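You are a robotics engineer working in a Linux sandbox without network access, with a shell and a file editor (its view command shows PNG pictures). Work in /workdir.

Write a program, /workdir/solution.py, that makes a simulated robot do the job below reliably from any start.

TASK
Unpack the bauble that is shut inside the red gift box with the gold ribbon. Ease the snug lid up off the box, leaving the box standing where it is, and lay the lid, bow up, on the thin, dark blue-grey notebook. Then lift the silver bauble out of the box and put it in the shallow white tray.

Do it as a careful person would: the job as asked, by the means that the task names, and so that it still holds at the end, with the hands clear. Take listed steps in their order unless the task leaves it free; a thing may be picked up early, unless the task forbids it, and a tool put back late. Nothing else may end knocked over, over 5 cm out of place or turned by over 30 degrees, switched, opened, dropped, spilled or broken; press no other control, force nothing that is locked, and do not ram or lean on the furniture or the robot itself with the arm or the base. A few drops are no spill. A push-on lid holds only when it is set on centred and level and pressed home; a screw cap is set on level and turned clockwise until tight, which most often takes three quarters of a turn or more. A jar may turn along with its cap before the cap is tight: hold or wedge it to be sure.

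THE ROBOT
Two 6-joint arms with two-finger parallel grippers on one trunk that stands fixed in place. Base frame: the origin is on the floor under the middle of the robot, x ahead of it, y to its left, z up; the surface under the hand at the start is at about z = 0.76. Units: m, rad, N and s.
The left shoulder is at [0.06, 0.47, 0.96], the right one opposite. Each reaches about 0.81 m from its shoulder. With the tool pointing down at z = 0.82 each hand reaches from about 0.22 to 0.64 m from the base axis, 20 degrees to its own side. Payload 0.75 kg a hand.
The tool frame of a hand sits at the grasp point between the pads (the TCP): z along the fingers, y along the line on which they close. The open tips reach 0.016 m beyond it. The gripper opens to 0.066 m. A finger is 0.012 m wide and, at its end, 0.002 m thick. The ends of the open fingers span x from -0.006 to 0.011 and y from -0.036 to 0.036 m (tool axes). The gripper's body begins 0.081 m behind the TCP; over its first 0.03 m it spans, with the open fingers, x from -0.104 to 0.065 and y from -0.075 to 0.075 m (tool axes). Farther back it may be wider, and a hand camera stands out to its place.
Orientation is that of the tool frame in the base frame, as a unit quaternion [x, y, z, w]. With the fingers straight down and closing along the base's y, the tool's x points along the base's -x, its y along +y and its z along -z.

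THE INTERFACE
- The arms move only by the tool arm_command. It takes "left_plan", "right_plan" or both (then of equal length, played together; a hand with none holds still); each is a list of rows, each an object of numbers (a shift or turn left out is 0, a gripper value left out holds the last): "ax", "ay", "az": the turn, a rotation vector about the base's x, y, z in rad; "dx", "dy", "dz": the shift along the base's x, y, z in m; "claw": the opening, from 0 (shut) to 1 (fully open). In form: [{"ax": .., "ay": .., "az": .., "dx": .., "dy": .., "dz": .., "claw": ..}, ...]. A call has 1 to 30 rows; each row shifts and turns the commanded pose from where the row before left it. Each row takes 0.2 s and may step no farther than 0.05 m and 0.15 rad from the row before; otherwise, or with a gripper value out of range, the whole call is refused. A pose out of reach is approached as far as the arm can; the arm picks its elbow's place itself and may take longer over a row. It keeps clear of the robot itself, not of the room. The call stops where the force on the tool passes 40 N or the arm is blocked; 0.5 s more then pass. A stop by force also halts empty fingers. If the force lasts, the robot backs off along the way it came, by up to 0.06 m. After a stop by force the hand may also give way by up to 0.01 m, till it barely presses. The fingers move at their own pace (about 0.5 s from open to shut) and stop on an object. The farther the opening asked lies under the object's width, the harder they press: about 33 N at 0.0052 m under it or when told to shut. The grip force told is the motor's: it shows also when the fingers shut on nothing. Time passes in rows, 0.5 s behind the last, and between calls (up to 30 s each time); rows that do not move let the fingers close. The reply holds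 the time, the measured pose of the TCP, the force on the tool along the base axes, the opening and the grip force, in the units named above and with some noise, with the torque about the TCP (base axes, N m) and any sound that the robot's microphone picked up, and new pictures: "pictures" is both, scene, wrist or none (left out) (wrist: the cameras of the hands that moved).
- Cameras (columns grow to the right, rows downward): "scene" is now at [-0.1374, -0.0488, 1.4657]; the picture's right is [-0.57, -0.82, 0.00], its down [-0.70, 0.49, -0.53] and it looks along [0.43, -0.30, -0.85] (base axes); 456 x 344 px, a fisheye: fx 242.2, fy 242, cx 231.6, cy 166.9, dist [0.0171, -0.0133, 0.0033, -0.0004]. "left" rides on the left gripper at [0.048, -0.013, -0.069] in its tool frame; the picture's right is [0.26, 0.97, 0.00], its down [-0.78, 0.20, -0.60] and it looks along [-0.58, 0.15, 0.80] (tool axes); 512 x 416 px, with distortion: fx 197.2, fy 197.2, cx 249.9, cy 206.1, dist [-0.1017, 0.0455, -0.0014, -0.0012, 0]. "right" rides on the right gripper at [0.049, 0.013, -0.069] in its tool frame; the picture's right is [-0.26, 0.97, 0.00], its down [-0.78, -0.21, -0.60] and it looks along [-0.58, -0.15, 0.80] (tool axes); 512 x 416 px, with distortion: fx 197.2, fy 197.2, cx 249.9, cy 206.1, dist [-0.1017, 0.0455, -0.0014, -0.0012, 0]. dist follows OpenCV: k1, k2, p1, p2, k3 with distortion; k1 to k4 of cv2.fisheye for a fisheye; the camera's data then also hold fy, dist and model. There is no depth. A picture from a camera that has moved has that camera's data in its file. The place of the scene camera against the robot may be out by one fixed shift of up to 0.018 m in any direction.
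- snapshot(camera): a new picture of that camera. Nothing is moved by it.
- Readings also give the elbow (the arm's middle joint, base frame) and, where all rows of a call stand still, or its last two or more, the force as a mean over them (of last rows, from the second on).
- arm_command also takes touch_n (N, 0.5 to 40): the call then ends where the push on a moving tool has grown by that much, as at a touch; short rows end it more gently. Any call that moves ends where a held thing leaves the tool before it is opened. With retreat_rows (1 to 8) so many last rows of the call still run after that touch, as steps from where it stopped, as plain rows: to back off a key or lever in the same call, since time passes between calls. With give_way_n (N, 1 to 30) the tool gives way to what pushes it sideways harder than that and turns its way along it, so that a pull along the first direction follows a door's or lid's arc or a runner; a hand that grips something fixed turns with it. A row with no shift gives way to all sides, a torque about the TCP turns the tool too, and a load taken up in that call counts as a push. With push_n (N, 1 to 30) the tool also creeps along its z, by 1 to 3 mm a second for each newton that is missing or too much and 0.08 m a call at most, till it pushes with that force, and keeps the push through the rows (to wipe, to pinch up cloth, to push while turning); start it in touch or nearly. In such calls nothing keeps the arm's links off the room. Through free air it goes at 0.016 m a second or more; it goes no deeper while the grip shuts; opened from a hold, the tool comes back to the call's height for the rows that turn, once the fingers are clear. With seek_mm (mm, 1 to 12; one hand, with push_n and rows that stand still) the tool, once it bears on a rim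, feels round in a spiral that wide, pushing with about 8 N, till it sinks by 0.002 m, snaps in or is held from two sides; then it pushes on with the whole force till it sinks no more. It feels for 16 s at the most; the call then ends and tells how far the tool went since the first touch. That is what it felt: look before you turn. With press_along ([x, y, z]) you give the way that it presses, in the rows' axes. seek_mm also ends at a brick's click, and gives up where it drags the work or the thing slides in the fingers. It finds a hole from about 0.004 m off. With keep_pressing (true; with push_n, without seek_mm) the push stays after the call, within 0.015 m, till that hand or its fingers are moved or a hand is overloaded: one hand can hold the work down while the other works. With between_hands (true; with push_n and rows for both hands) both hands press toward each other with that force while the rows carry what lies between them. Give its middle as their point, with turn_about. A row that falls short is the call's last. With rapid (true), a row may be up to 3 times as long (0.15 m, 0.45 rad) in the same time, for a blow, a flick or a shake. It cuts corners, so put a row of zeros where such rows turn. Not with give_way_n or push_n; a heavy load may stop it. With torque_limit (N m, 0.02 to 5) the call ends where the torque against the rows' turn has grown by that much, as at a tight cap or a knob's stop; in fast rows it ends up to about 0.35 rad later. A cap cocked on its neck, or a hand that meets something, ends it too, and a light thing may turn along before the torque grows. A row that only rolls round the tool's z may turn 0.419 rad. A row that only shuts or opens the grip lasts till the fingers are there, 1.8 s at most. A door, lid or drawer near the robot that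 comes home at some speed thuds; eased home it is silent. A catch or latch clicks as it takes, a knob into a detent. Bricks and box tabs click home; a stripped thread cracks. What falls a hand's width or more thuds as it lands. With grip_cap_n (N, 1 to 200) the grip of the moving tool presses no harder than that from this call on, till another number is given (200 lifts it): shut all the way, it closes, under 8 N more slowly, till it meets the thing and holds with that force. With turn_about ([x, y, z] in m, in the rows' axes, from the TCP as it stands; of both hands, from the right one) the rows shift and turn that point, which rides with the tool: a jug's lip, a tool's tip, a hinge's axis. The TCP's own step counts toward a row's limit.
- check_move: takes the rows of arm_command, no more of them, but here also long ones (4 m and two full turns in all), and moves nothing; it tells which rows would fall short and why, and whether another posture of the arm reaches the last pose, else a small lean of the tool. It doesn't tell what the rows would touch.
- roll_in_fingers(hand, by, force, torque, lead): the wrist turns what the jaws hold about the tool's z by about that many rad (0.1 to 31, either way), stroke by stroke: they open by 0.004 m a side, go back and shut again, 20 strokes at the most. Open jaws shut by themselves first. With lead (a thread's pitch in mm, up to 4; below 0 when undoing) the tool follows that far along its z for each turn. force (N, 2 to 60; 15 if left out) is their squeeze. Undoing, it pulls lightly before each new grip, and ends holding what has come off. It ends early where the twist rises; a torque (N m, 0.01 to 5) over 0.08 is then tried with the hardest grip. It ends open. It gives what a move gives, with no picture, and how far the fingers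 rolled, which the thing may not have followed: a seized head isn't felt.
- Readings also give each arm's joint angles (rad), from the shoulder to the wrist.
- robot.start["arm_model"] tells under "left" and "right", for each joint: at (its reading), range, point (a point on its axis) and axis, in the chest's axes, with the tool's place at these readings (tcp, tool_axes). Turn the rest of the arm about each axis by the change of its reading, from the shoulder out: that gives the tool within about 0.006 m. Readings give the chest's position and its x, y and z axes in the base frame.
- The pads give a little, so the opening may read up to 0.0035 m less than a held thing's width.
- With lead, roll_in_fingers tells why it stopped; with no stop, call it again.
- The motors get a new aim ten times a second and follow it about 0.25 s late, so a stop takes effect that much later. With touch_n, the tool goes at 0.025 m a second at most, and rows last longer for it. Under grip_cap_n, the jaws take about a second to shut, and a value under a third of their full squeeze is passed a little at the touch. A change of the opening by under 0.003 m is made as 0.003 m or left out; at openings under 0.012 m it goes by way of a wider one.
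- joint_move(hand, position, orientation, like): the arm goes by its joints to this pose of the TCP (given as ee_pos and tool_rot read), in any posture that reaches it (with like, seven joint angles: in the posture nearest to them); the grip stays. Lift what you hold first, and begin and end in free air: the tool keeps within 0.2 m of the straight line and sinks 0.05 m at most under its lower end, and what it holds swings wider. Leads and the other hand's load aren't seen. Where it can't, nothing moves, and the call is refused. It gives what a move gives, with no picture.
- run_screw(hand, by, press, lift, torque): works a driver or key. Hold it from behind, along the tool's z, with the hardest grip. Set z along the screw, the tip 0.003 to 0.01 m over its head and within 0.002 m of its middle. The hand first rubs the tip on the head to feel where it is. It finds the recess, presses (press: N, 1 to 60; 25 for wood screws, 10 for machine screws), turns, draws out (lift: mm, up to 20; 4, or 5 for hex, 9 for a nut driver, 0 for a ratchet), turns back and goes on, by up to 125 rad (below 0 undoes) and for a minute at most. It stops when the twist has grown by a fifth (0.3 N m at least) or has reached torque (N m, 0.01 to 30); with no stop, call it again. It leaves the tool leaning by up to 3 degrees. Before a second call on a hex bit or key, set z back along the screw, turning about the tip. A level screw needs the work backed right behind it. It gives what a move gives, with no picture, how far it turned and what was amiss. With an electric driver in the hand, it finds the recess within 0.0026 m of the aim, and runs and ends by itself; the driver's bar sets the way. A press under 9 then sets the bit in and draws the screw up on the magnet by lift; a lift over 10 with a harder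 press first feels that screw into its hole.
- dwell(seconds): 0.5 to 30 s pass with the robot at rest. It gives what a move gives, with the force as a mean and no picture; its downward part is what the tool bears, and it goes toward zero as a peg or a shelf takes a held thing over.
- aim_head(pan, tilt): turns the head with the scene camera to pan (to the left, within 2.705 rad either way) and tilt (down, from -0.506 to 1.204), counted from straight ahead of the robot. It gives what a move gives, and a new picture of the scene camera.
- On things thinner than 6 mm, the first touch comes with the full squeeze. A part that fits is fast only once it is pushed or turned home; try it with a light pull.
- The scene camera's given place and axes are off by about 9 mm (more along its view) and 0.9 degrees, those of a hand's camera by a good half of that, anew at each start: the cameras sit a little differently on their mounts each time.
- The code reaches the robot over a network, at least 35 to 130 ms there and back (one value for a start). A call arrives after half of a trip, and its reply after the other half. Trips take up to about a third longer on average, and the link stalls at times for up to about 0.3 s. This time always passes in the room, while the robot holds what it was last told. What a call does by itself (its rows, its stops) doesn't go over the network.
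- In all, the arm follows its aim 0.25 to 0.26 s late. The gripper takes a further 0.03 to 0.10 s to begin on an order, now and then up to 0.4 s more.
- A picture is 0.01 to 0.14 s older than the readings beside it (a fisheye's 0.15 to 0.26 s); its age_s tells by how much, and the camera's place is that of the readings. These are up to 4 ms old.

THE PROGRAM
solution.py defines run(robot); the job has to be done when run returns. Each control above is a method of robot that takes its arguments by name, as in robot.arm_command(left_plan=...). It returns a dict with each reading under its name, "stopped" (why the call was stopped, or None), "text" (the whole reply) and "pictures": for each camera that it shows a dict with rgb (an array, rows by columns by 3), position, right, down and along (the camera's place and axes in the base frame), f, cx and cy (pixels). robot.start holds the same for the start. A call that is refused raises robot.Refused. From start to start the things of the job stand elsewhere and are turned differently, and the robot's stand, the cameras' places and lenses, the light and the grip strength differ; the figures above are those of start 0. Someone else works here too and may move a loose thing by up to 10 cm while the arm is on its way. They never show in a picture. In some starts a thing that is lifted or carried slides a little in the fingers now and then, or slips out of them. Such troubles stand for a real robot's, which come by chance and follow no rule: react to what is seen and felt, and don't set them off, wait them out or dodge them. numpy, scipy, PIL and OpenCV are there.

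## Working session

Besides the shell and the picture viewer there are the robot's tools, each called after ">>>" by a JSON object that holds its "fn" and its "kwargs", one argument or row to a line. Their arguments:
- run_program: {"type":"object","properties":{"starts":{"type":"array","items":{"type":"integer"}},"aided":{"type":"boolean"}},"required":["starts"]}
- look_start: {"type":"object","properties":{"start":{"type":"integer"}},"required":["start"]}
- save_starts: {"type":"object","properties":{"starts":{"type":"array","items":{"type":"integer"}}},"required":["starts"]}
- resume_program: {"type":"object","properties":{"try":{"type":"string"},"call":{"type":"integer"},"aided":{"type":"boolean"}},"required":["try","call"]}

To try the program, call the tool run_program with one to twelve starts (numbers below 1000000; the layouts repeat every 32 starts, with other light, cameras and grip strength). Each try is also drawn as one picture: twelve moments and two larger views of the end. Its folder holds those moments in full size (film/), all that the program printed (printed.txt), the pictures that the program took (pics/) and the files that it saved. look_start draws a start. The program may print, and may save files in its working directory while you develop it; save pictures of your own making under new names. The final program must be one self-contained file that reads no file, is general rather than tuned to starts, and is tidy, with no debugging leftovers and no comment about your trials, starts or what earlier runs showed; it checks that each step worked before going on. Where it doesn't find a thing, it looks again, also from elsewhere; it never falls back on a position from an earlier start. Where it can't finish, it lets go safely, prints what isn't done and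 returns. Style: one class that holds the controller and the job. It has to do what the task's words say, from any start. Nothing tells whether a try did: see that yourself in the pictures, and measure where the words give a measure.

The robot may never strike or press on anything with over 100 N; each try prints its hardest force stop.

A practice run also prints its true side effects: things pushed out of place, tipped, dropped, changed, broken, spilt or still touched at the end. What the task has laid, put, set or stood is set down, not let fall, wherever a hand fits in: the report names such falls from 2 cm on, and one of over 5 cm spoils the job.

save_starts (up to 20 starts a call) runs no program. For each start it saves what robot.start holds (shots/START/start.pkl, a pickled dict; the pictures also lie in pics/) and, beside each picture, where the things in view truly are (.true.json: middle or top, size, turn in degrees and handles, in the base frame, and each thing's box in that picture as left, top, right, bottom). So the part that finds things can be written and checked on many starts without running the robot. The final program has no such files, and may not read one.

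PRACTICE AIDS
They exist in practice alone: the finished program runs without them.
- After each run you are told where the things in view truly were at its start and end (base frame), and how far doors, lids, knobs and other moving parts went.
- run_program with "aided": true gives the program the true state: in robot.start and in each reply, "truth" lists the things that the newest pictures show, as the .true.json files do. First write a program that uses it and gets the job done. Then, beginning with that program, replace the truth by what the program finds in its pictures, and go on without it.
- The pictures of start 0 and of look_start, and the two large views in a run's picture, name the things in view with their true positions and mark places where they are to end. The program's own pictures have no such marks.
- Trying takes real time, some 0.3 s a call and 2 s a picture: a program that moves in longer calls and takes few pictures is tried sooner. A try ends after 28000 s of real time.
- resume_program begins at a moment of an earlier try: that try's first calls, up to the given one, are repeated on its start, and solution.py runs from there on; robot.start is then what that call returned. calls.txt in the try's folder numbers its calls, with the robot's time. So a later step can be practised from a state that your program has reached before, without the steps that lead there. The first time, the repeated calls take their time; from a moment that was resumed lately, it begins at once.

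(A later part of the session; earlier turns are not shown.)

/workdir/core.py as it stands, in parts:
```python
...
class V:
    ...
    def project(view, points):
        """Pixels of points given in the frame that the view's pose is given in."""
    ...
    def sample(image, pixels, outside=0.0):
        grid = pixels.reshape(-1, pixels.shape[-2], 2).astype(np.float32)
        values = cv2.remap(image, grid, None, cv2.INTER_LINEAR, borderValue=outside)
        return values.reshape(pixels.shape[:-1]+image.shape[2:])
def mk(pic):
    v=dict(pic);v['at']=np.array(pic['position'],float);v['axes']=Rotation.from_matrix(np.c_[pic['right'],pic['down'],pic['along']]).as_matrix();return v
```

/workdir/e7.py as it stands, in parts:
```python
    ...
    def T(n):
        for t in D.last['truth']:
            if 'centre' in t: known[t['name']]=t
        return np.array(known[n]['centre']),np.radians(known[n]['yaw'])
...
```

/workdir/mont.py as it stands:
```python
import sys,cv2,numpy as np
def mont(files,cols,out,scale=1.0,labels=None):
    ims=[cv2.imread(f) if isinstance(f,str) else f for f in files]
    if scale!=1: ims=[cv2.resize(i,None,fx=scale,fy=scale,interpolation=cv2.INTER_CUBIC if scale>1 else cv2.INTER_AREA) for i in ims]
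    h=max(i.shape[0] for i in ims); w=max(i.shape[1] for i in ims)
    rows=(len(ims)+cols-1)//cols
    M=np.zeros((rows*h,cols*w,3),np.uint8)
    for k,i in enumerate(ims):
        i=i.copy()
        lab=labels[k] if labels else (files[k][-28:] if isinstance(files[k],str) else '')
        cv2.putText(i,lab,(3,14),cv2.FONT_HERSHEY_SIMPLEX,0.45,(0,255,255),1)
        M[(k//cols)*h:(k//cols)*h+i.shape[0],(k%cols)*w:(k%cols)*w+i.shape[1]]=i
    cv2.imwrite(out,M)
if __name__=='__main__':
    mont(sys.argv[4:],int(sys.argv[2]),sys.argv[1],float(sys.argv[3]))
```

View /workdir/v/a.png

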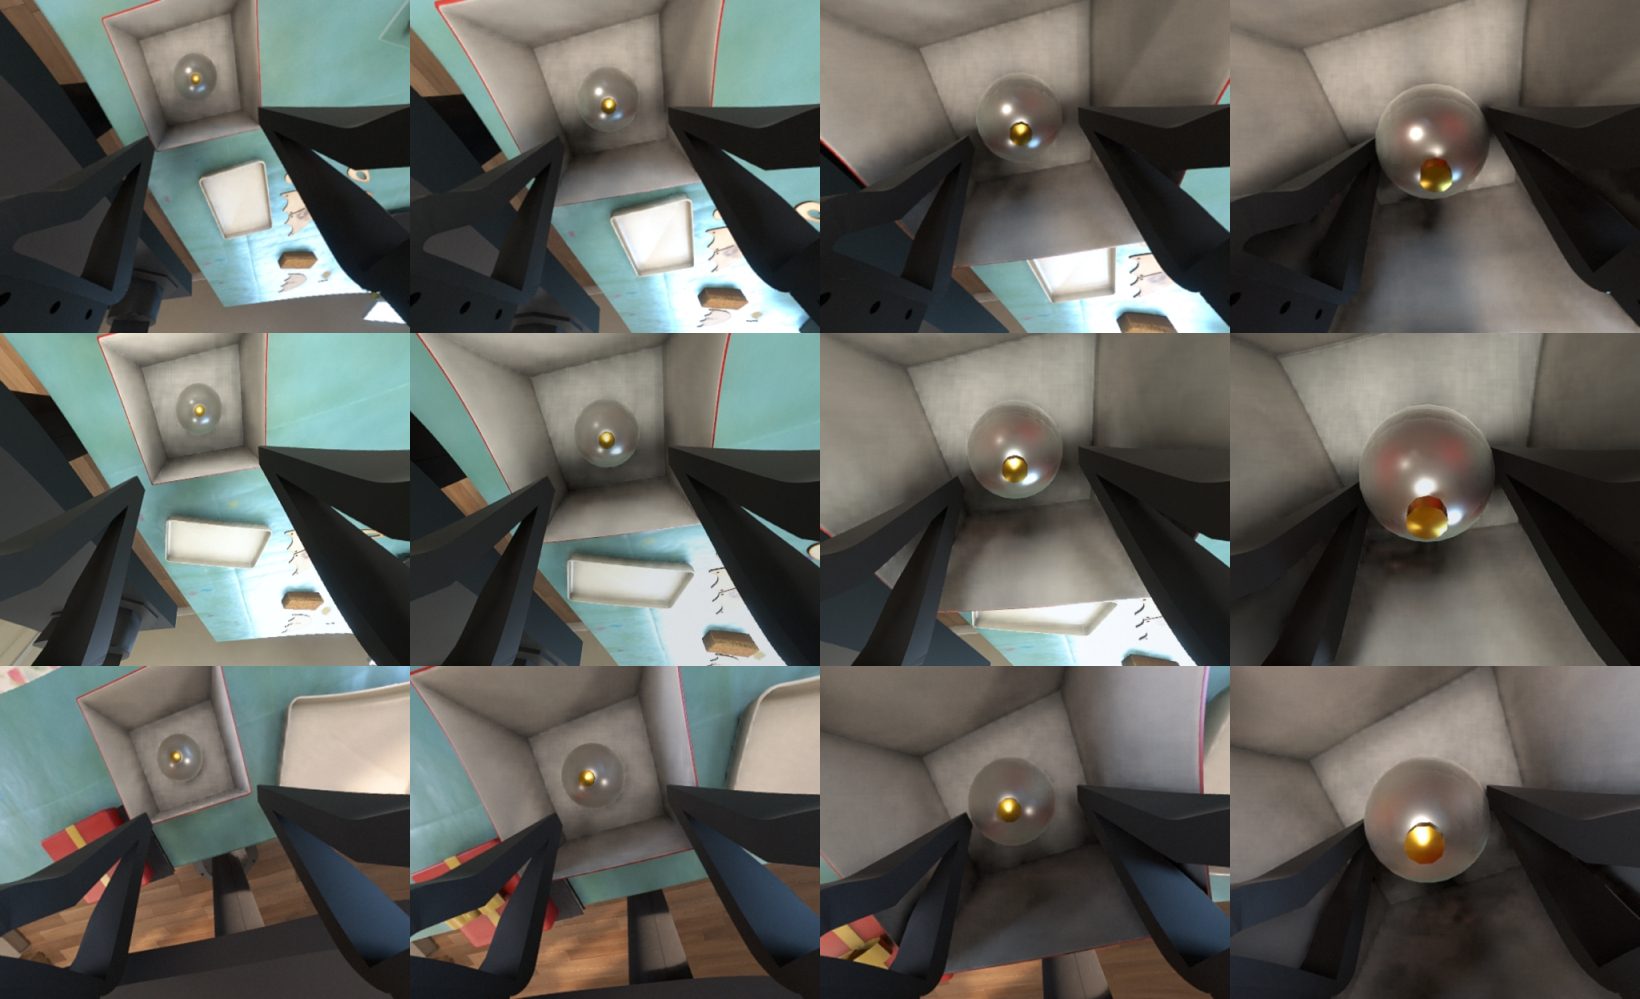

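```bash
cd /workdir && cat > t11.py <<'E'
from core import *
import pickle,glob
from mont import mont
out=[];keep=[]
for f in sorted(glob.glob('runs/01[01]*/log.pkl')):
    L=pickle.load(open(f,'rb'));p=[o for n,k,o in L if n=='aim_head'][0]['pictures']['scene']
    v=mk(p);xs=np.arange(0.7,0.12,-.004);ys=np.arange(0.6,-0.7,-.004)
    G=np.stack(np.broadcast_arrays(xs[:,None],ys[None],0.775),-1)
    im=V.sample(v['rgb'].astype(np.float32),V.project(v,G));r,g,b=im.transpose(2,0,1)
    cy=(g-r)/(g+r+20)
    out+= [im[:,:,::-1].astype(np.uint8),cv2.applyColorMap(np.clip(128+cy*700,0,255).astype(np.uint8),cv2.COLORMAP_JET)]
mont(out,4,'v/a.png',1.2)
E
python3 t11.py
```

```text
(no output)
```

View /workdir/v/a.png

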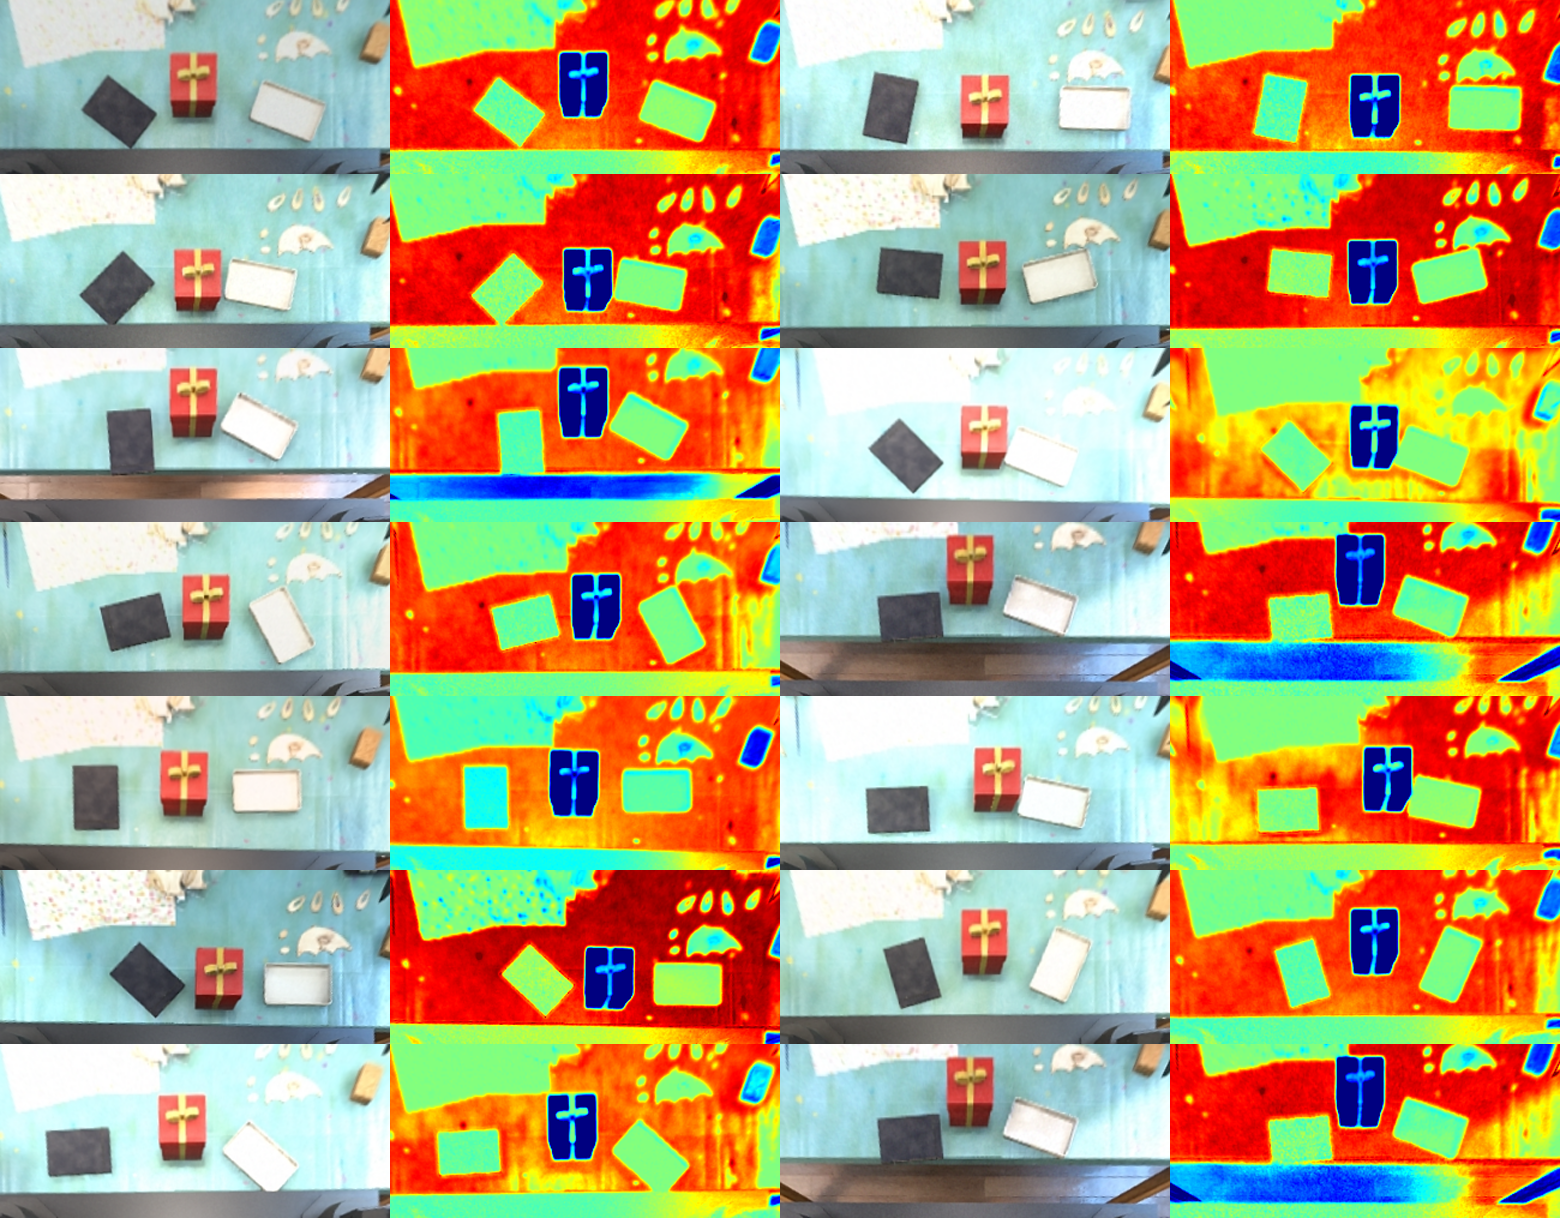

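```bash
cd /workdir && cat > main.py <<'E'
"""Unpack the bauble: the box's lid goes onto the notebook, then the bauble into the tray."""
import cv2
import numpy as np
from scipy.spatial.transform import Rotation


class Unpacker:
    """Controller and job. Poses are 4 x 4 matrices; a thing's origin lies under its middle.

    The head camera finds the things. The hand cameras, calibrated on the fingers that they
    see, steer the grasps. The left hand moves the lid and the right hand the bauble.
    """

    SIDES = {'left': 1, 'right': -1}
    JOINTS = [0, 1, 3, 4, 5, 6]
    FULL_OPENING = 0.066

    TABLE = 0.76
    BOX_HEIGHT = 0.097
    BOX_INSIDE = 0.0635
    LID_SEAT = 0.071
    LID_HALF = 0.0695
    LID_HEIGHT = 0.028
    NOTEBOOK_HEIGHT = 0.012
    FLOOR_HEIGHT = 0.004
    RADIUS = 0.03

    # Outline of one open finger, and the camera that sees it, in the right hand's tool frame.
    FINGER = np.array([[0.0184, 0.0513, -0.0253], [0.0094, 0.033, 0.018],
                       [-0.0007, 0.033, 0.018], [-0.0155, 0.0368, -0.0253]])
    CAMERA = np.array([0.0478, 0.0127, -0.068])

    # What things look like: blocks (half length, half width, foot, top), painted one over the
    # other, each with the weights that it gives to the colour layers of a picture.
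    PATTERNS = {
        'lid': [((0.088, 0.088, 0.029, 0.029), {'red': -1}),
                ((0.0695, 0.0695, -0.07, 0.029), {}),
                ((0.0695, 0.0695, 0.029, 0.029), {'red': 1}),
                ((0.0695, 0.009, 0.029, 0.029), {'red': -1, 'gold': 1}),
                ((0.008, 0.045, 0.035, 0.05), {'red': -1, 'gold': 1})],
        'box': [((0.083, 0.083, -0.01, 0.097), {'red': -0.5, 'plain': -0.5}),
                ((0.0655, 0.0655, 0.0, 0.097), {'red': 1}),
                ((0.0635, 0.0635, 0.097, 0.097), {'red': -0.5, 'plain': 0.5})],
        'notebook': [((0.13, 0.099, 0.0, 0.012), {'dark': -1}),
                     ((0.105, 0.074, 0.0, 0.012), {'dark': 1})],
        'tray': [((0.135, 0.09, 0.0, 0.02), {'pale': -1.5}),
                 ((0.1125, 0.0675, 0.0, 0.02), {'pale': 1})],
        'bauble': [((0.042, 0.042, 0.01, 0.05), {'new': -0.5}),
                   ((0.021, 0.021, 0.02, 0.04), {'new': 1})],
    }

    def __init__(self, robot):
        self.robot = robot
        self.state = robot.start
        self.lean = {hand: np.eye(3) for hand in self.SIDES}
        self.mount = {}
        self.scene_shift = np.zeros(3)

    # Geometry

    @staticmethod
    def frame(position=(0, 0, 0), turn=(0, 0, 0)):
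        pose = np.eye(4)
        pose[:3, :3] = cv2.Rodrigues(np.asarray(turn, float))[0]
        pose[:3, 3] = position
        return pose

    @staticmethod
    def apply(pose, points):
        return np.asarray(points, float) @ pose[:3, :3].T + pose[:3, 3]

    @staticmethod
    def difference(goal, pose):
        """Shift and rotation vector that take the pose to the goal."""
        turn = Rotation.from_matrix(goal[:3, :3] @ pose[:3, :3].T).as_rotvec()
        return np.r_[goal[:3, 3] - pose[:3, 3], turn]

    @staticmethod
    def heading(pose):
        return np.arctan2(-pose[0, 1], pose[1, 1])

    @staticmethod
    def block(length, width, foot, top):
        return np.array([[x, y, z] for x in (-length, length) for y in (-width, width)
                         for z in (foot, top)])

    def turned(self, pose, turn, pivot):
        return self.frame(pivot, turn) @ self.frame(-np.asarray(pivot)) @ pose

    def downward(self, position, yaw, tilt=0.0):
        """Tool pose with the fingers down; a tilt leans the hand so that its camera comes on top."""
        return self.frame(position, (0, 0, yaw)) @ self.frame(turn=(0, np.pi + tilt, 0))

    def tool(self, hand):
        """The tool's pose as read, corrected by the lean that the hand's camera has shown."""
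        pose = self.frame(self.state[hand + '_ee_pos'])
        pose[:3, :3] = self.lean[hand] @ Rotation.from_quat(self.state[hand + '_tool_rot']).as_matrix()
        return pose

    # Pictures

    @staticmethod
    def camera_pose(picture):
        pose = np.eye(4)
        pose[:3] = np.c_[picture['right'], picture['down'], picture['along'], picture['position']]
        pose[:3, :3] = Rotation.from_matrix(pose[:3, :3]).as_matrix()
        return pose

    @staticmethod
    def project(view, points):
        local = (np.asarray(points, float) - view['pose'][:3, 3]) @ view['pose'][:3, :3]
        depth = np.maximum(local[..., 2], 1e-3)
        x, y = local[..., 0] / depth, local[..., 1] / depth
        r2, k = x * x + y * y, view['dist']
        if view['model'] == 'fisheye':
            r = np.sqrt(r2) + 1e-9
            a = np.arctan(r)
            gain = a * (1 + a**2 * (k[0] + a**2 * (k[1] + a**2 * (k[2] + a**2 * k[3])))) / r
            u, v = x * gain, y * gain
        else:
            gain = 1 + r2 * (k[0] + r2 * (k[1] + r2 * k[4]))
            u = x * gain + 2 * k[2] * x * y + k[3] * (r2 + 2 * x * x)
            v = y * gain + k[2] * (r2 + 2 * y * y) + 2 * k[3] * x * y
        pixels = np.stack([view['f'] * u + view['cx'], view['fy'] * v + view['cy']], -1)
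        return np.clip(pixels, -5000, 5000)

    @staticmethod
    def sample(image, pixels, border=cv2.BORDER_CONSTANT):
        grid = pixels.reshape(-1, pixels.shape[-2], 2).astype(np.float32)
        values = cv2.remap(image, grid, None, cv2.INTER_LINEAR, borderMode=border)
        return values.reshape(pixels.shape[:-1] + image.shape[2:])

    def plane(self, middle, span, cell, height):
        """Grid of points on a level plane; rows run along y and columns along x."""
        x, y = (middle[i] + cell * np.arange(-round(span[i] / cell), round(span[i] / cell) + 1)
                for i in (0, 1))
        return np.stack(np.broadcast_arrays(x[None], y[:, None], height), -1)

    def look(self, camera):
        return self.view(camera, self.robot.snapshot(camera=camera)['pictures'][camera])

    def view(self, camera, picture):
        """The picture with its camera's pose and its colour layers (-1 to 1, 0 where hidden)."""
        view = dict(picture, rgb=cv2.GaussianBlur(picture['rgb'].astype(np.float32), (0, 0), 0.7))
        if camera == 'scene':
            view['pose'] = self.frame(self.scene_shift) @ self.camera_pose(picture)
            view['seen'] = self.clear_of_arms(view)
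        else:
            view['pose'] = self.tool(camera) @ self.mount[camera]
            view['seen'] = self.clear_of_fingers(view, camera)
        r, g, b = cv2.split(view['rgb'])
        total, value, cyan = r + g + b + 30, view['rgb'].max(2), (g - r) / (g + r + 20)
        spots = self.project(view, self.plane((0.42, 0), (0.14, 0.5), 0.01, self.TABLE))
        tint, light, seen = (self.sample(image, spots) for image in (cyan, value, view['seen']))
        table = (seen > 0.9) & (tint >= np.percentile(tint, 75) / 2)
        tint, light = (np.median(tint[table]), np.median(light[table])) if table.any() else (0.1, 180)
        red = ((r - 2 * g + b) / total - 0.09) / 0.04
        dark = (0.62 - value / light) / 0.1
        plain = np.minimum((0.45 - cyan / max(tint, 0.03)) / 0.25, -red)
        layers = {'red': red, 'gold': np.minimum(((g - b) / total - 0.09) / 0.04, -cyan / 0.03 + 1),
                  'dark': dark, 'plain': plain, 'pale': np.minimum(plain, -dark)}
        view.update({name: np.clip(layer, -1, 1).astype(np.float32) for name, layer in layers.items()})
        return view

    def clear_of_arms(self, view):
        seen = np.ones(view['rgb'].shape[:2], np.float32)
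        for hand, side in self.SIDES.items():
            tool, elbow = self.tool(hand), self.state[hand + '_elbow']
            tips, body, wrist = self.apply(tool, [[0, 0, -0.005], [-0.02, 0, -0.105], [0, 0, -0.2]])
            shoulder = self.shoulder(hand)
            for a, b, thin, thick in ((tips, body, 0.025, 0.09), (body, wrist, 0.09, 0.05),
                                      (wrist, elbow, 0.05, 0.06), (elbow, shoulder, 0.07, 0.07)):
                centres = np.linspace(a, b, 10)
                radii = np.linspace(thin, thick, 10) / np.linalg.norm(centres - view['pose'][:3, 3], axis=1)
                for pixel, radius in zip(self.project(view, centres), radii * view['f']):
                    cv2.circle(seen, np.int32(pixel), int(radius), 0.0, -1)
        return seen

    def clear_of_fingers(self, view, hand):
        seen = np.ones(view['rgb'].shape[:2], np.float32)
        for finger in self.fingers(hand):
            a, b, c, d = self.project(view, self.apply(self.tool(hand), finger))
            wedge = np.int32([b + 6 * (a - b), b, c, c + 6 * (d - c)])
            cv2.fillPoly(seen, [wedge], 0.0)
        return cv2.erode(seen, np.ones((7, 7), np.uint8))

    def hide(self, view, pose, size):
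        """Marks what lies behind this block as not seen."""
        pixels = self.project(view, self.apply(pose, self.block(*size)))
        cv2.fillConvexPoly(view['seen'], cv2.convexHull(np.int32(pixels)), 0.0)

    def fingers(self, hand):
        closed = (self.FULL_OPENING - self.state[hand + '_gripper_width']) / 2
        return [(self.FINGER - [0, closed, 0]) * [1, side, 1] for side in (1, -1)]

    def shoulder(self, hand):
        return np.add(self.robot.start['arm_model'][hand]['point'][1], self.state['chest position'])

    # Finding things

    def match(self, view, thing, middle, span, cell, yaws):
        """Best pose and score (at most 1) of the thing's pattern, level and near the middle."""
        parts, eye = self.PATTERNS[thing], view['pose'][:3, 3]
        height = middle[2] + parts[1][0][3]
        reach = round(0.19 / cell)
        grid = self.plane(middle, np.add(span, reach * cell), cell, height)
        pixels = self.project(view, grid)
        names = sorted({name for _, weights in parts for name in weights})
        maps = np.dstack([self.sample(view[name] * view['seen'], pixels) for name in names])
        best = (None, -np.inf)
        for yaw in yaws:
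            pose = self.frame(middle, (0, 0, yaw))
            kernel = np.zeros((2 * reach + 1, 2 * reach + 1, len(names)), np.float32)
            for size, weights in parts:
                rays = self.apply(pose, self.block(*size)) - eye
                spots = (eye + rays * (height - eye[2]) / rays[:, 2:] - middle)[:, :2] / cell + reach
                cv2.fillConvexPoly(kernel, cv2.convexHull(np.int32(np.round(spots * 16))),
                                   [float(weights.get(name, 0)) for name in names], shift=4)
            scores = cv2.matchTemplate(maps, kernel, cv2.TM_CCORR) / np.abs(kernel).sum()
            _, score, _, (column, row) = cv2.minMaxLoc(scores)
            if score > best[1]:
                pose[:2, 3] = grid[row + reach, column + reach, :2]
                best = (pose, score)
        return best

    def scan(self, view, thing, middle, span):
        """Coarse search at every turn, then a fine one around the best place."""
        rough, _ = self.match(view, thing, middle, span, 0.005, np.radians(np.arange(0, 180, 7.5)))
        yaws = self.heading(rough) + np.radians(np.arange(-8, 9, 2))
        return self.match(view, thing, rough[:3, 3], (0.025, 0.025), 0.0025, yaws)

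    def trace(self, view, pose, chains):
        """Points along chains of corners, with their pixels and the outward directions there."""
        points, ahead, inner = [], [], []
        for chain in chains:
            for a, b in zip(chain, chain[1:]):
                shares = np.linspace(0.1, 0.9, 2 + int(np.linalg.norm(b - a) / 0.007))[:, None]
                points.extend(a + (b - a) * shares)
                ahead.extend(a + (b - a) * (shares + 0.01))
                inner.extend([chain.mean(0)] * len(shares))
        pixels, ahead, inner = (self.project(view, self.apply(pose, p)) for p in (points, ahead, inner))
        normals = (ahead - pixels)[:, ::-1] * [1, -1]
        normals /= np.linalg.norm(normals, axis=1, keepdims=True) + 1e-9
        normals *= np.sign(((pixels - inner) * normals).sum(1, keepdims=True))
        return np.array(points), pixels, normals

    def fit(self, view, image, contrast, chains, pose, pivot, slack, reaches):
        """Lays the chains on edges where the image rises outward by the contrast or more.

        The pose may turn about the pivot by about the slack. Returns it with the share of
        the outline that lies on an edge.
        """
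        def placed(x):
            return self.frame(x[:3]) @ self.turned(pose, x[3:], pivot)

        x, prior = np.zeros(6), np.diag(0.4 / np.r_[[0.02] * 3, [slack] * 3])
        for reach in reaches:
            points, pixels, normals = self.trace(view, placed(x), chains)
            steps = np.arange(-reach - 1, reach + 1.01, 0.25)
            lines = pixels[:, None] + normals[:, None] * steps[:, None]
            profiles = self.sample(image, lines, cv2.BORDER_REPLICATE)
            rises = (profiles[:, 8:] - profiles[:, :-8]) * self.sample(view['seen'], lines[:, 4:-4])
            targets = pixels + normals * steps[4:-4][rises.argmax(1), None]
            found = rises.max(1) > contrast

            def misses(x):
                return ((self.project(view, self.apply(placed(x), points)) - targets) * normals).sum(1)

            for _ in range(4):
                miss = misses(x)
                slopes = np.array([(misses(x + 1e-5 * e) - miss) / 1e-5 for e in np.eye(6)]).T
                weights = found / np.sqrt(1 + (miss / (0.2 * reach))**2)
                x = x - np.linalg.lstsq(np.vstack([slopes * weights[:, None], prior]),
                                        np.r_[miss * weights, prior @ x], rcond=None)[0]
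        return placed(x), np.mean(found & (np.abs(misses(x)) < 1.5))

    def calibrate(self, hand, picture):
        """Finds the camera's true place on the hand from the outline of the open fingers."""
        mount = np.linalg.inv(self.tool(hand)) @ self.camera_pose(picture)
        mount[:3, 3] = self.CAMERA * [1, -self.SIDES[hand], 1]
        image = cv2.GaussianBlur(np.sqrt(picture['rgb'].max(2).astype(np.float32)), (0, 0), 0.7)
        view = dict(picture, pose=mount, seen=np.ones_like(image))
        fingers = self.fingers(hand)
        points, _, normals = self.trace(view, np.eye(4), fingers)
        shifts = np.mgrid[-8:9, -8:9, -8:9].reshape(3, -1).T * 0.002
        pixels = self.project(view, points + shifts[:, None])
        steps = self.sample(image, pixels + 3 * normals) - self.sample(image, pixels - 3 * normals)
        rough = self.frame(shifts[np.minimum(steps, 4).mean(1).argmax()])
        pose, support = self.fit(view, image, 1.2, fingers, rough, mount[:3, 3], 0.008, (8, 5, 3, 3))
        self.mount[hand] = np.linalg.inv(pose) @ mount
        return support

    def fit_lid(self, view, lid):
        corners = self.block(self.LID_HALF, self.LID_HALF, 0, self.LID_HEIGHT)
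        local = self.apply(np.linalg.inv(view['pose']) @ lid, corners)
        order = cv2.convexHull(np.float32(local[:, :2] / local[:, 2:]), returnPoints=False).ravel()
        outline = corners[np.r_[order, order[0]]]
        image = view['rgb'][..., 1] - view['rgb'][..., 0]
        return self.fit(view, image, 10, [outline], lid, lid[:3, 3], 0.1, (18, 12, 8, 5, 3, 3))

    def fit_box(self, view, box):
        half = self.BOX_INSIDE
        rim = self.block(half, half, 0, self.BOX_HEIGHT)[[1, 3, 7, 5, 1]]
        image = view['rgb'][..., 0] - view['rgb'][..., 1]
        pivot = self.apply(box, [0, 0, self.BOX_HEIGHT])
        return self.fit(view, image, 3, [rim], box, pivot, 0.1, (14, 10, 6, 4, 3, 3))

    def fit_bauble(self, view, centre, span):
        """The sphere near this centre whose outline runs best along edges, and its score."""
        shade = np.log(view['rgb'] + 15)
        slopes = np.stack([cv2.Sobel(shade, cv2.CV_32F, i, 1 - i) / 8 for i in (1, 0)], -1)
        slopes = (slopes * view['seen'][..., None, None]).reshape(*shade.shape[:2], 6)
        eye, angles = view['pose'][:3, 3], np.linspace(0, 2 * np.pi, 72, endpoint=False)
        for reach, cell, lift in ((span, 0.0015, 0.005), (0.002, 0.0005, 0.002), (0.001, 0.0003, 0.001)):
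            rays = self.plane(centre, (reach, reach), cell, centre[2]).reshape(-1, 3) - eye
            distance = np.linalg.norm(centre - eye)
            rays = np.concatenate([rays * (1 + i * lift / distance) for i in (-1, 0, 1)])
            distance = np.linalg.norm(rays, axis=1, keepdims=True)
            u = np.cross(rays, view['pose'][:3, 1])
            u /= np.linalg.norm(u, axis=1, keepdims=True)
            v = np.cross(rays / distance, u)
            ring = u[:, None] * np.cos(angles)[:, None] + v[:, None] * np.sin(angles)[:, None]
            spread = self.RADIUS / np.sqrt(1 - (self.RADIUS / distance[:, None])**2)
            pixels = self.project(view, eye + rays[:, None] + ring * spread)
            normals = np.float32(pixels - pixels.mean(1, keepdims=True))
            normals /= np.linalg.norm(normals, axis=2, keepdims=True)
            across, along = 0, 0
            for colour in range(3):
                slope = self.sample(np.ascontiguousarray(slopes[..., 2 * colour:2 * colour + 2]), pixels)
                across = across + np.abs((slope * normals).sum(2))
                along = along + np.abs(slope[..., 0] * normals[..., 1] - slope[..., 1] * normals[..., 0])
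            scores = ((across - along) / (across + along + 0.04)).mean(1)
            centre = eye + rays[scores.argmax()]
        return centre, scores.max()
E
cat > off.py <<'E'
import pickle,glob,numpy as np,cv2,time,importlib,sys
import main
from main import Unpacker,Rotation
from mont import mont
np.set_printoptions(precision=1,suppress=True,linewidth=200)
class Fake:
    def __init__(s,o): s.start=o
def load(f):
    L=pickle.load(open(f,'rb'));U=Unpacker(Fake(L[0][2]));return L,U
NAMES={'lid':'box lid','box':'gift box','notebook':'notebook','tray':'weighing tray','bauble':'bauble'}
def truth(U,L,i,thing):
    for j in range(i,-1,-1):
        for t in L[j][2].get('truth',[]):
            if t['name']==NAMES[thing] and 'centre' in t:
                p=np.array(t['centre'],float)
                if thing!='bauble': p[2]-=t['size'][2]/2
                return U.frame(p,(0,0,np.radians(t['yaw'])))
def err(U,a,b,mod=180):
    return np.r_[(a[:3,3]-b[:3,3])*1000,(np.degrees(U.heading(a)-U.heading(b))+mod/2)%mod-mod/2]
E
cat > o1.py <<'E'
from off import *
for f in sorted(glob.glob('runs/009*/log.pkl')+glob.glob('runs/01[01]*/log.pkl')):
    L,U=load(f);i=[i for i,x in enumerate(L) if x[0]=='aim_head'][0];U.state=L[i][2]
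    t0=time.time();v=U.view('scene',U.state['pictures']['scene']);s=f[5:16]
    for th,z in(('lid',.831),('notebook',.76),('tray',.76)):
        p,sc=U.scan(v,th,np.array([.43,0,z]),(.23,.62));e=err(U,p,truth(U,L,i,th))
        if th=='lid': e0=e*[1,1,0,0]
        else: e=e-e0
        s+=f' {th[:4]} {sc:.2f} {e[[0,1,3]].round().astype(int)}'
    U.state=L[0][2]
    print(s,' cal',[round(U.calibrate(h,U.state['pictures'][h]),2) for h in U.SIDES],f'{time.time()-t0:.1f}s')
E
python3 o1.py | sed 's/np.float64//g'
```

```text
009_start32 lid 0.86 [-13   5 -88] note 0.78 [ 2 -6  0] tray 0.80 [6 2 0]  cal [(1.0), (1.0)] 0.2s
009_start34 lid 0.78 [-10   8 -90] note 0.84 [ 1  0 -2] tray 0.89 [ 7  2 -2]  cal [(1.0), (0.97)] 0.2s
009_start37 lid 0.89 [ 13  20 -90] note 0.77 [-2  5  0] tray 0.88 [ 4 -6 -1]  cal [(1.0), (0.97)] 0.2s
009_start41 lid 0.86 [ -9  -8 -90] note 0.88 [ 5 -3  0] tray 0.86 [ 0 -2  1]  cal [(1.0), (0.97)] 0.2s
009_start48 lid 0.86 [ -3  10 -88] note 0.89 [-2 -3  4] tray 0.89 [15  0  2]  cal [(0.82), (0.95)] 0.2s
009_start52 lid 0.79 [-30  -3 -88] note 0.68 [ 1 -2  0] tray 0.85 [1 0 0]  cal [(1.0), (0.95)] 0.2s
010_start35 lid 0.84 [  0  -8 -88] note 0.87 [ 2 -4  0] tray 0.91 [ 7 -2  0]  cal [(0.97), (1.0)] 0.2s
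010_start36 lid 0.82 [ -3  -3 -88] note 0.94 [3 4 0] tray 0.91 [  5 -11   1]  cal [(0.97), (0.92)] 0.2s
010_start38 lid 0.85 [ -4  20 -88] note 0.86 [ 4 -1  0] tray 0.89 [9 2 0]  cal [(1.0), (1.0)] 0.2s
010_start39 lid 0.87 [ -9   5 -88] note 0.94 [-3  0  0] tray 0.85 [ 3 -4 -1]  cal [(0.82), (0.97)] 0.2s
010_start40 lid 0.85 [ -3 -13 -88] note 0.76 [-5 -1  0] tray 0.90 [ 5 -4 -1]  cal [(0.87), (0.92)] 0.2s
010_start42 lid 0.66 [-15   7  88] note 0.87 [13 -1  1] tray 0.84 [ 9  3 -2]  cal [(1.0), (1.0)] 0.2s
010_start43 lid 0.84 [  0  -3 -88] note 0.94 [-1 -1  2] tray 0.90 [ 6 -4  1]  cal [(1.0), (1.0)] 0.2s
010_start52 lid 0.86 [-33  -3 -88] note 0.68 [ 1 -2  0] tray 0.89 [4 0 0]  cal [(1.0), (0.95)] 0.2s
011_start44 lid 0.86 [-8 -2 88] note 0.94 [9 4 0] tray 0.91 [-4  0 -3]  cal [(1.0), (1.0)] 0.2s
011_start45 lid 0.83 [  3  10 -90] note 0.91 [ 7 -3  0] tray 0.85 [10  5  2]  cal [(1.0), (0.97)] 0.2s
011_start46 lid 0.86 [-20   5  88] note 0.92 [ 5 -1 -1] tray 0.87 [-2  1 -2]  cal [(0.87), (0.92)] 0.2s
011_start47 lid 0.82 [  6   0 -88] note 0.87 [ 6 -8 -1] tray 0.90 [12  2  0]  cal [(1.0), (0.97)] 0.2s
011_start49 lid 0.80 [  5   7 -90] note 0.93 [-3  2  2] tray 0.91 [10 -7  0]  cal [(0.97), (1.0)] 0.2s
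011_start52 lid 0.86 [-33  -3 -88] note 0.68 [ 1 -2  0] tray 0.89 [4 0 0]  cal [(1.0), (0.95)] 0.2s
```

```bash
cd /workdir && cat > o2.py <<'E'
from off import *
ims=[]
for f in sorted(glob.glob('runs/01[01]*/log.pkl'))[::1]:
    L,U=load(f);U.calibrate('left',U.state['pictures']['left']);s=f[5:16];n=0
    for i,(name,k,o) in enumerate(L):
        if i and 'left' in o.get('pictures',{}):
            U.state=o;v=U.view('left',o['pictures']['left']);T=truth(U,L,i,'lid')@U.frame(turn=(0,0,np.pi/2))
            if n==0: p,sc=U.scan(v,'lid',T[:3,3]+[.03,-.04,0],(.14,.14));s+=f' scan {sc:.2f}'
            elif n<4: p=last
            else: p=U.tool('left')@rel
            p,sup=U.fit_lid(v,p);last=p;rel=np.linalg.inv(U.tool('left'))@p
            d=U.difference(p,T);d[3:]=np.degrees(Rotation.from_matrix(p[:3,:3]@U.frame(turn=(0,0,-U.heading(p)))[:3,:3]).as_rotvec());d[5]=err(U,p,T)[3];d[:3]*=1000
            s+=f'\n   {sup:.2f} {d}' if n in(0,2) else f' | {sup:.2f} {d}' if n<4 else ''
            if n>=3: s+=f' knot{U.apply(rel,[0,0,.042])*1000}'
            if f[14:16] in('35','42','52') and n in(0,2,3,4) and len(ims)<12:
                im=o['pictures']['left']['rgb'][:,:,::-1].copy();im[v['seen']==0]//=2;im[v['seen']==0,0]+=60
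                for q in U.trace(v,p,[U.block(.0695,.0695,0,.028)[[1,3,7,5,1]]])[1]: cv2.circle(im,np.int32(q.round()),1,(0,255,0),-1)
                cv2.circle(im,np.int32(U.project(v,U.apply(p,[0,0,.052])).round()),2,(255,0,0),-1);ims.append(im)
            n+=1
    print(s)
mont(ims,4,'v/a.png',0.8)
E
python3 o2.py
```

```text
010_start35 scan 0.80
   0.95 [ -2.  -11.6   0.9  -1.5   0.7   1. ] | 0.75 [-0.7 -7.1  0.6 -1.3  0.5  1. ]
   0.73 [-0.7 -5.6  0.4 -1.4  0.4  0.9] | 0.58 [-0.8 -5.2  1.9 -0.9  0.8  1.2] knot[ 5.2 -0.3  8.7] knot[ 4.4 -0.2  8.4]
010_start36 scan 0.81
   0.92 [-2.   1.4  2.8  0.5  3.8  2.2] | 0.75 [-1.4  1.3  2.  -0.7  3.3  2.3]
   0.70 [ 0.7  1.7  1.9 -0.5  3.2  2.5] | 0.54 [ 3.8  2.   2.9 -0.5  1.5  2.6] knot[-0.1  0.1  4.8] knot[-2.3 -0.6  4.5]
010_start38 scan 0.78
   0.94 [-3.7  2.3  0.3  0.2  3.2 -1.2] | 0.77 [ 1.2  3.3 -0.2 -0.6  2.2 -1.1]
   0.74 [ 2.3  4.  -0.4 -0.2  2.  -1.1] | 0.52 [ 4.7  4.6  0.3 -0.5  1.9 -0.6] knot[-4.6  0.2  6.7] knot[-4.7 -0.   6.6]
010_start39 scan 0.70
   0.94 [ 0.1  1.9 -7.8  2.4  1.   1.9] | 0.73 [-2.7  0.4 -7.2  1.5  0.6  1.8]
   0.68 [-3.2 -0.9 -7.   1.7  0.6  1.7] | 0.57 [-3.6 -1.7 -5.5  2.4  0.5  1.8] knot[ 1.1 -0.1 14.9] knot[ 0.7  0.6 18.5]
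010_start40 scan 0.78
   0.93 [-2.3 -1.6 -0.2 -0.5  2.6  1.9] | 0.74 [-2.8 -0.9 -0.7 -0.3  2.6  1.6]
   0.73 [-0.9 -0.1 -1.  -0.1  2.7  1.9] | 0.56 [ 0.9 -0.2 -0.1 -0.1  1.3  2. ] knot[1.8 0.2 9.3] knot[ 0.4 -2.4  9.7]
010_start42 scan 0.69
   0.94 [ 1.1  3.3 -7.7  2.2  0.  -0.2] | 0.75 [ 0.5  2.1 -6.7  1.7 -0.8 -0. ]
   0.74 [-0.9  1.  -6.6  1.7 -0.8 -0.4] | 0.62 [-1.9 -0.6 -6.1  2.  -0.6 -0.5] knot[-2.   0.1 16.4] knot[-5.   0.3 21.3]
010_start43 scan 0.81
   0.95 [-5.8 -4.8  6.2 -2.7  3.  -0.3] | 0.76 [-1.3 -1.4  3.7 -2.   3.1 -0.4]
   0.75 [ 0.4 -0.7  3.5 -2.1  2.8 -0.1] | 0.58 [ 3.6  1.5  4.5 -2.4  1.1 -0.1] knot[-0.9  0.7  4.7] knot[-0.9 -0.   5. ]
010_start52 scan 0.66
   0.79 [ 4.1 -3.4 -9.   2.3 -2.2 -0. ] | 0.75 [ 2.  -3.8 -6.4  1.8 -2.2 -0.3]
   0.67 [ 0.4 -3.9 -7.7  1.6 -2.2 -0.3] | 0.58 [-2.5 -5.6 -6.3  2.2 -2.4 -0.1] knot[ 1.  -0.8 16.1] knot[ 0.9 -1.5 16.2]
011_start44 scan 0.79
   0.95 [-0.7 -4.1  0.6 -0.5  0.7  0. ] | 0.77 [ 0.4 -2.6 -0.8 -0.7  0.6  0.1]
   0.74 [ 0.9 -1.3 -0.9 -0.6  0.2  0.2] | 0.57 [ 2.  -0.9  0.6 -0.4 -0.4  0.1] knot[ 0.8 -0.2  8.4] knot[ 0.7 -0.2  8.2]
011_start45 scan 0.72
   0.89 [ 4.2 -3.3 -7.4  1.3 -2.8 -2.3] | 0.79 [ 4.7 -4.1 -7.5  0.3 -2.9 -2. ]
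   0.74 [ 2.7 -3.7 -7.3  0.3 -3.1 -2. ] | 0.57 [ 0.9 -3.6 -6.7  0.6 -1.9 -2.8] knot[-1.5 -1.4 16.5] knot[-3.4 -0.7 26.2]
011_start46 scan 0.78
   0.95 [ 1.6 -8.8 -0.  -0.9 -0.4  1.4] | 0.77 [-0.4 -8.  -1.1 -0.4 -0.5  1.4]
   0.74 [-0.6 -7.3 -1.5 -0.7 -1.   1.2] | 0.58 [-1.1 -6.1 -0.8 -0.6 -0.3  1.4] knot[ 6.  -0.3 10. ] knot[ 5.5 -0.   9.6]
011_start47 scan 0.75
   0.90 [ -0.9 -15.8  11.5  -3.8   3.2   3.5] | 0.74 [ -3.7 -14.1   8.6  -4.2   1.5   3. ]
   0.71 [ -2.1 -11.7   8.5  -3.6   1.5   3.4] | 0.52 [-0.3 -8.9  8.2 -3.8  1.4  3.7] knot[ 6.7 -0.3  8.5] knot[6.7 0.  8.3]
011_start49 scan 0.80
   0.90 [-0.7 -3.4  0.5 -0.7 -0.3 -3.3] | 0.77 [ 1.8 -2.  -0.3 -0.9 -0.7 -3.2]
   0.75 [ 2.  -2.2 -0.3 -0.8 -1.  -3.1] | 0.61 [ 0.9 -1.5 -0.  -0.6 -1.  -2.8] knot[ 0.2  0.1 10.1] knot[ 0.4  0.1 10.8]
011_start52 scan 0.67
   0.81 [ 3.4 -4.1 -8.7  2.  -2.5  0. ] | 0.74 [ 2.1 -4.3 -6.7  1.9 -2.2 -0.3]
   0.67 [ 0.5 -3.8 -8.3  1.5 -2.3 -0.2] | 0.57 [-1.7 -5.  -6.9  2.  -2.2 -0.8] knot[-1.5 -1.3 17.8] knot[-1.4 -1.6 17.8]
```

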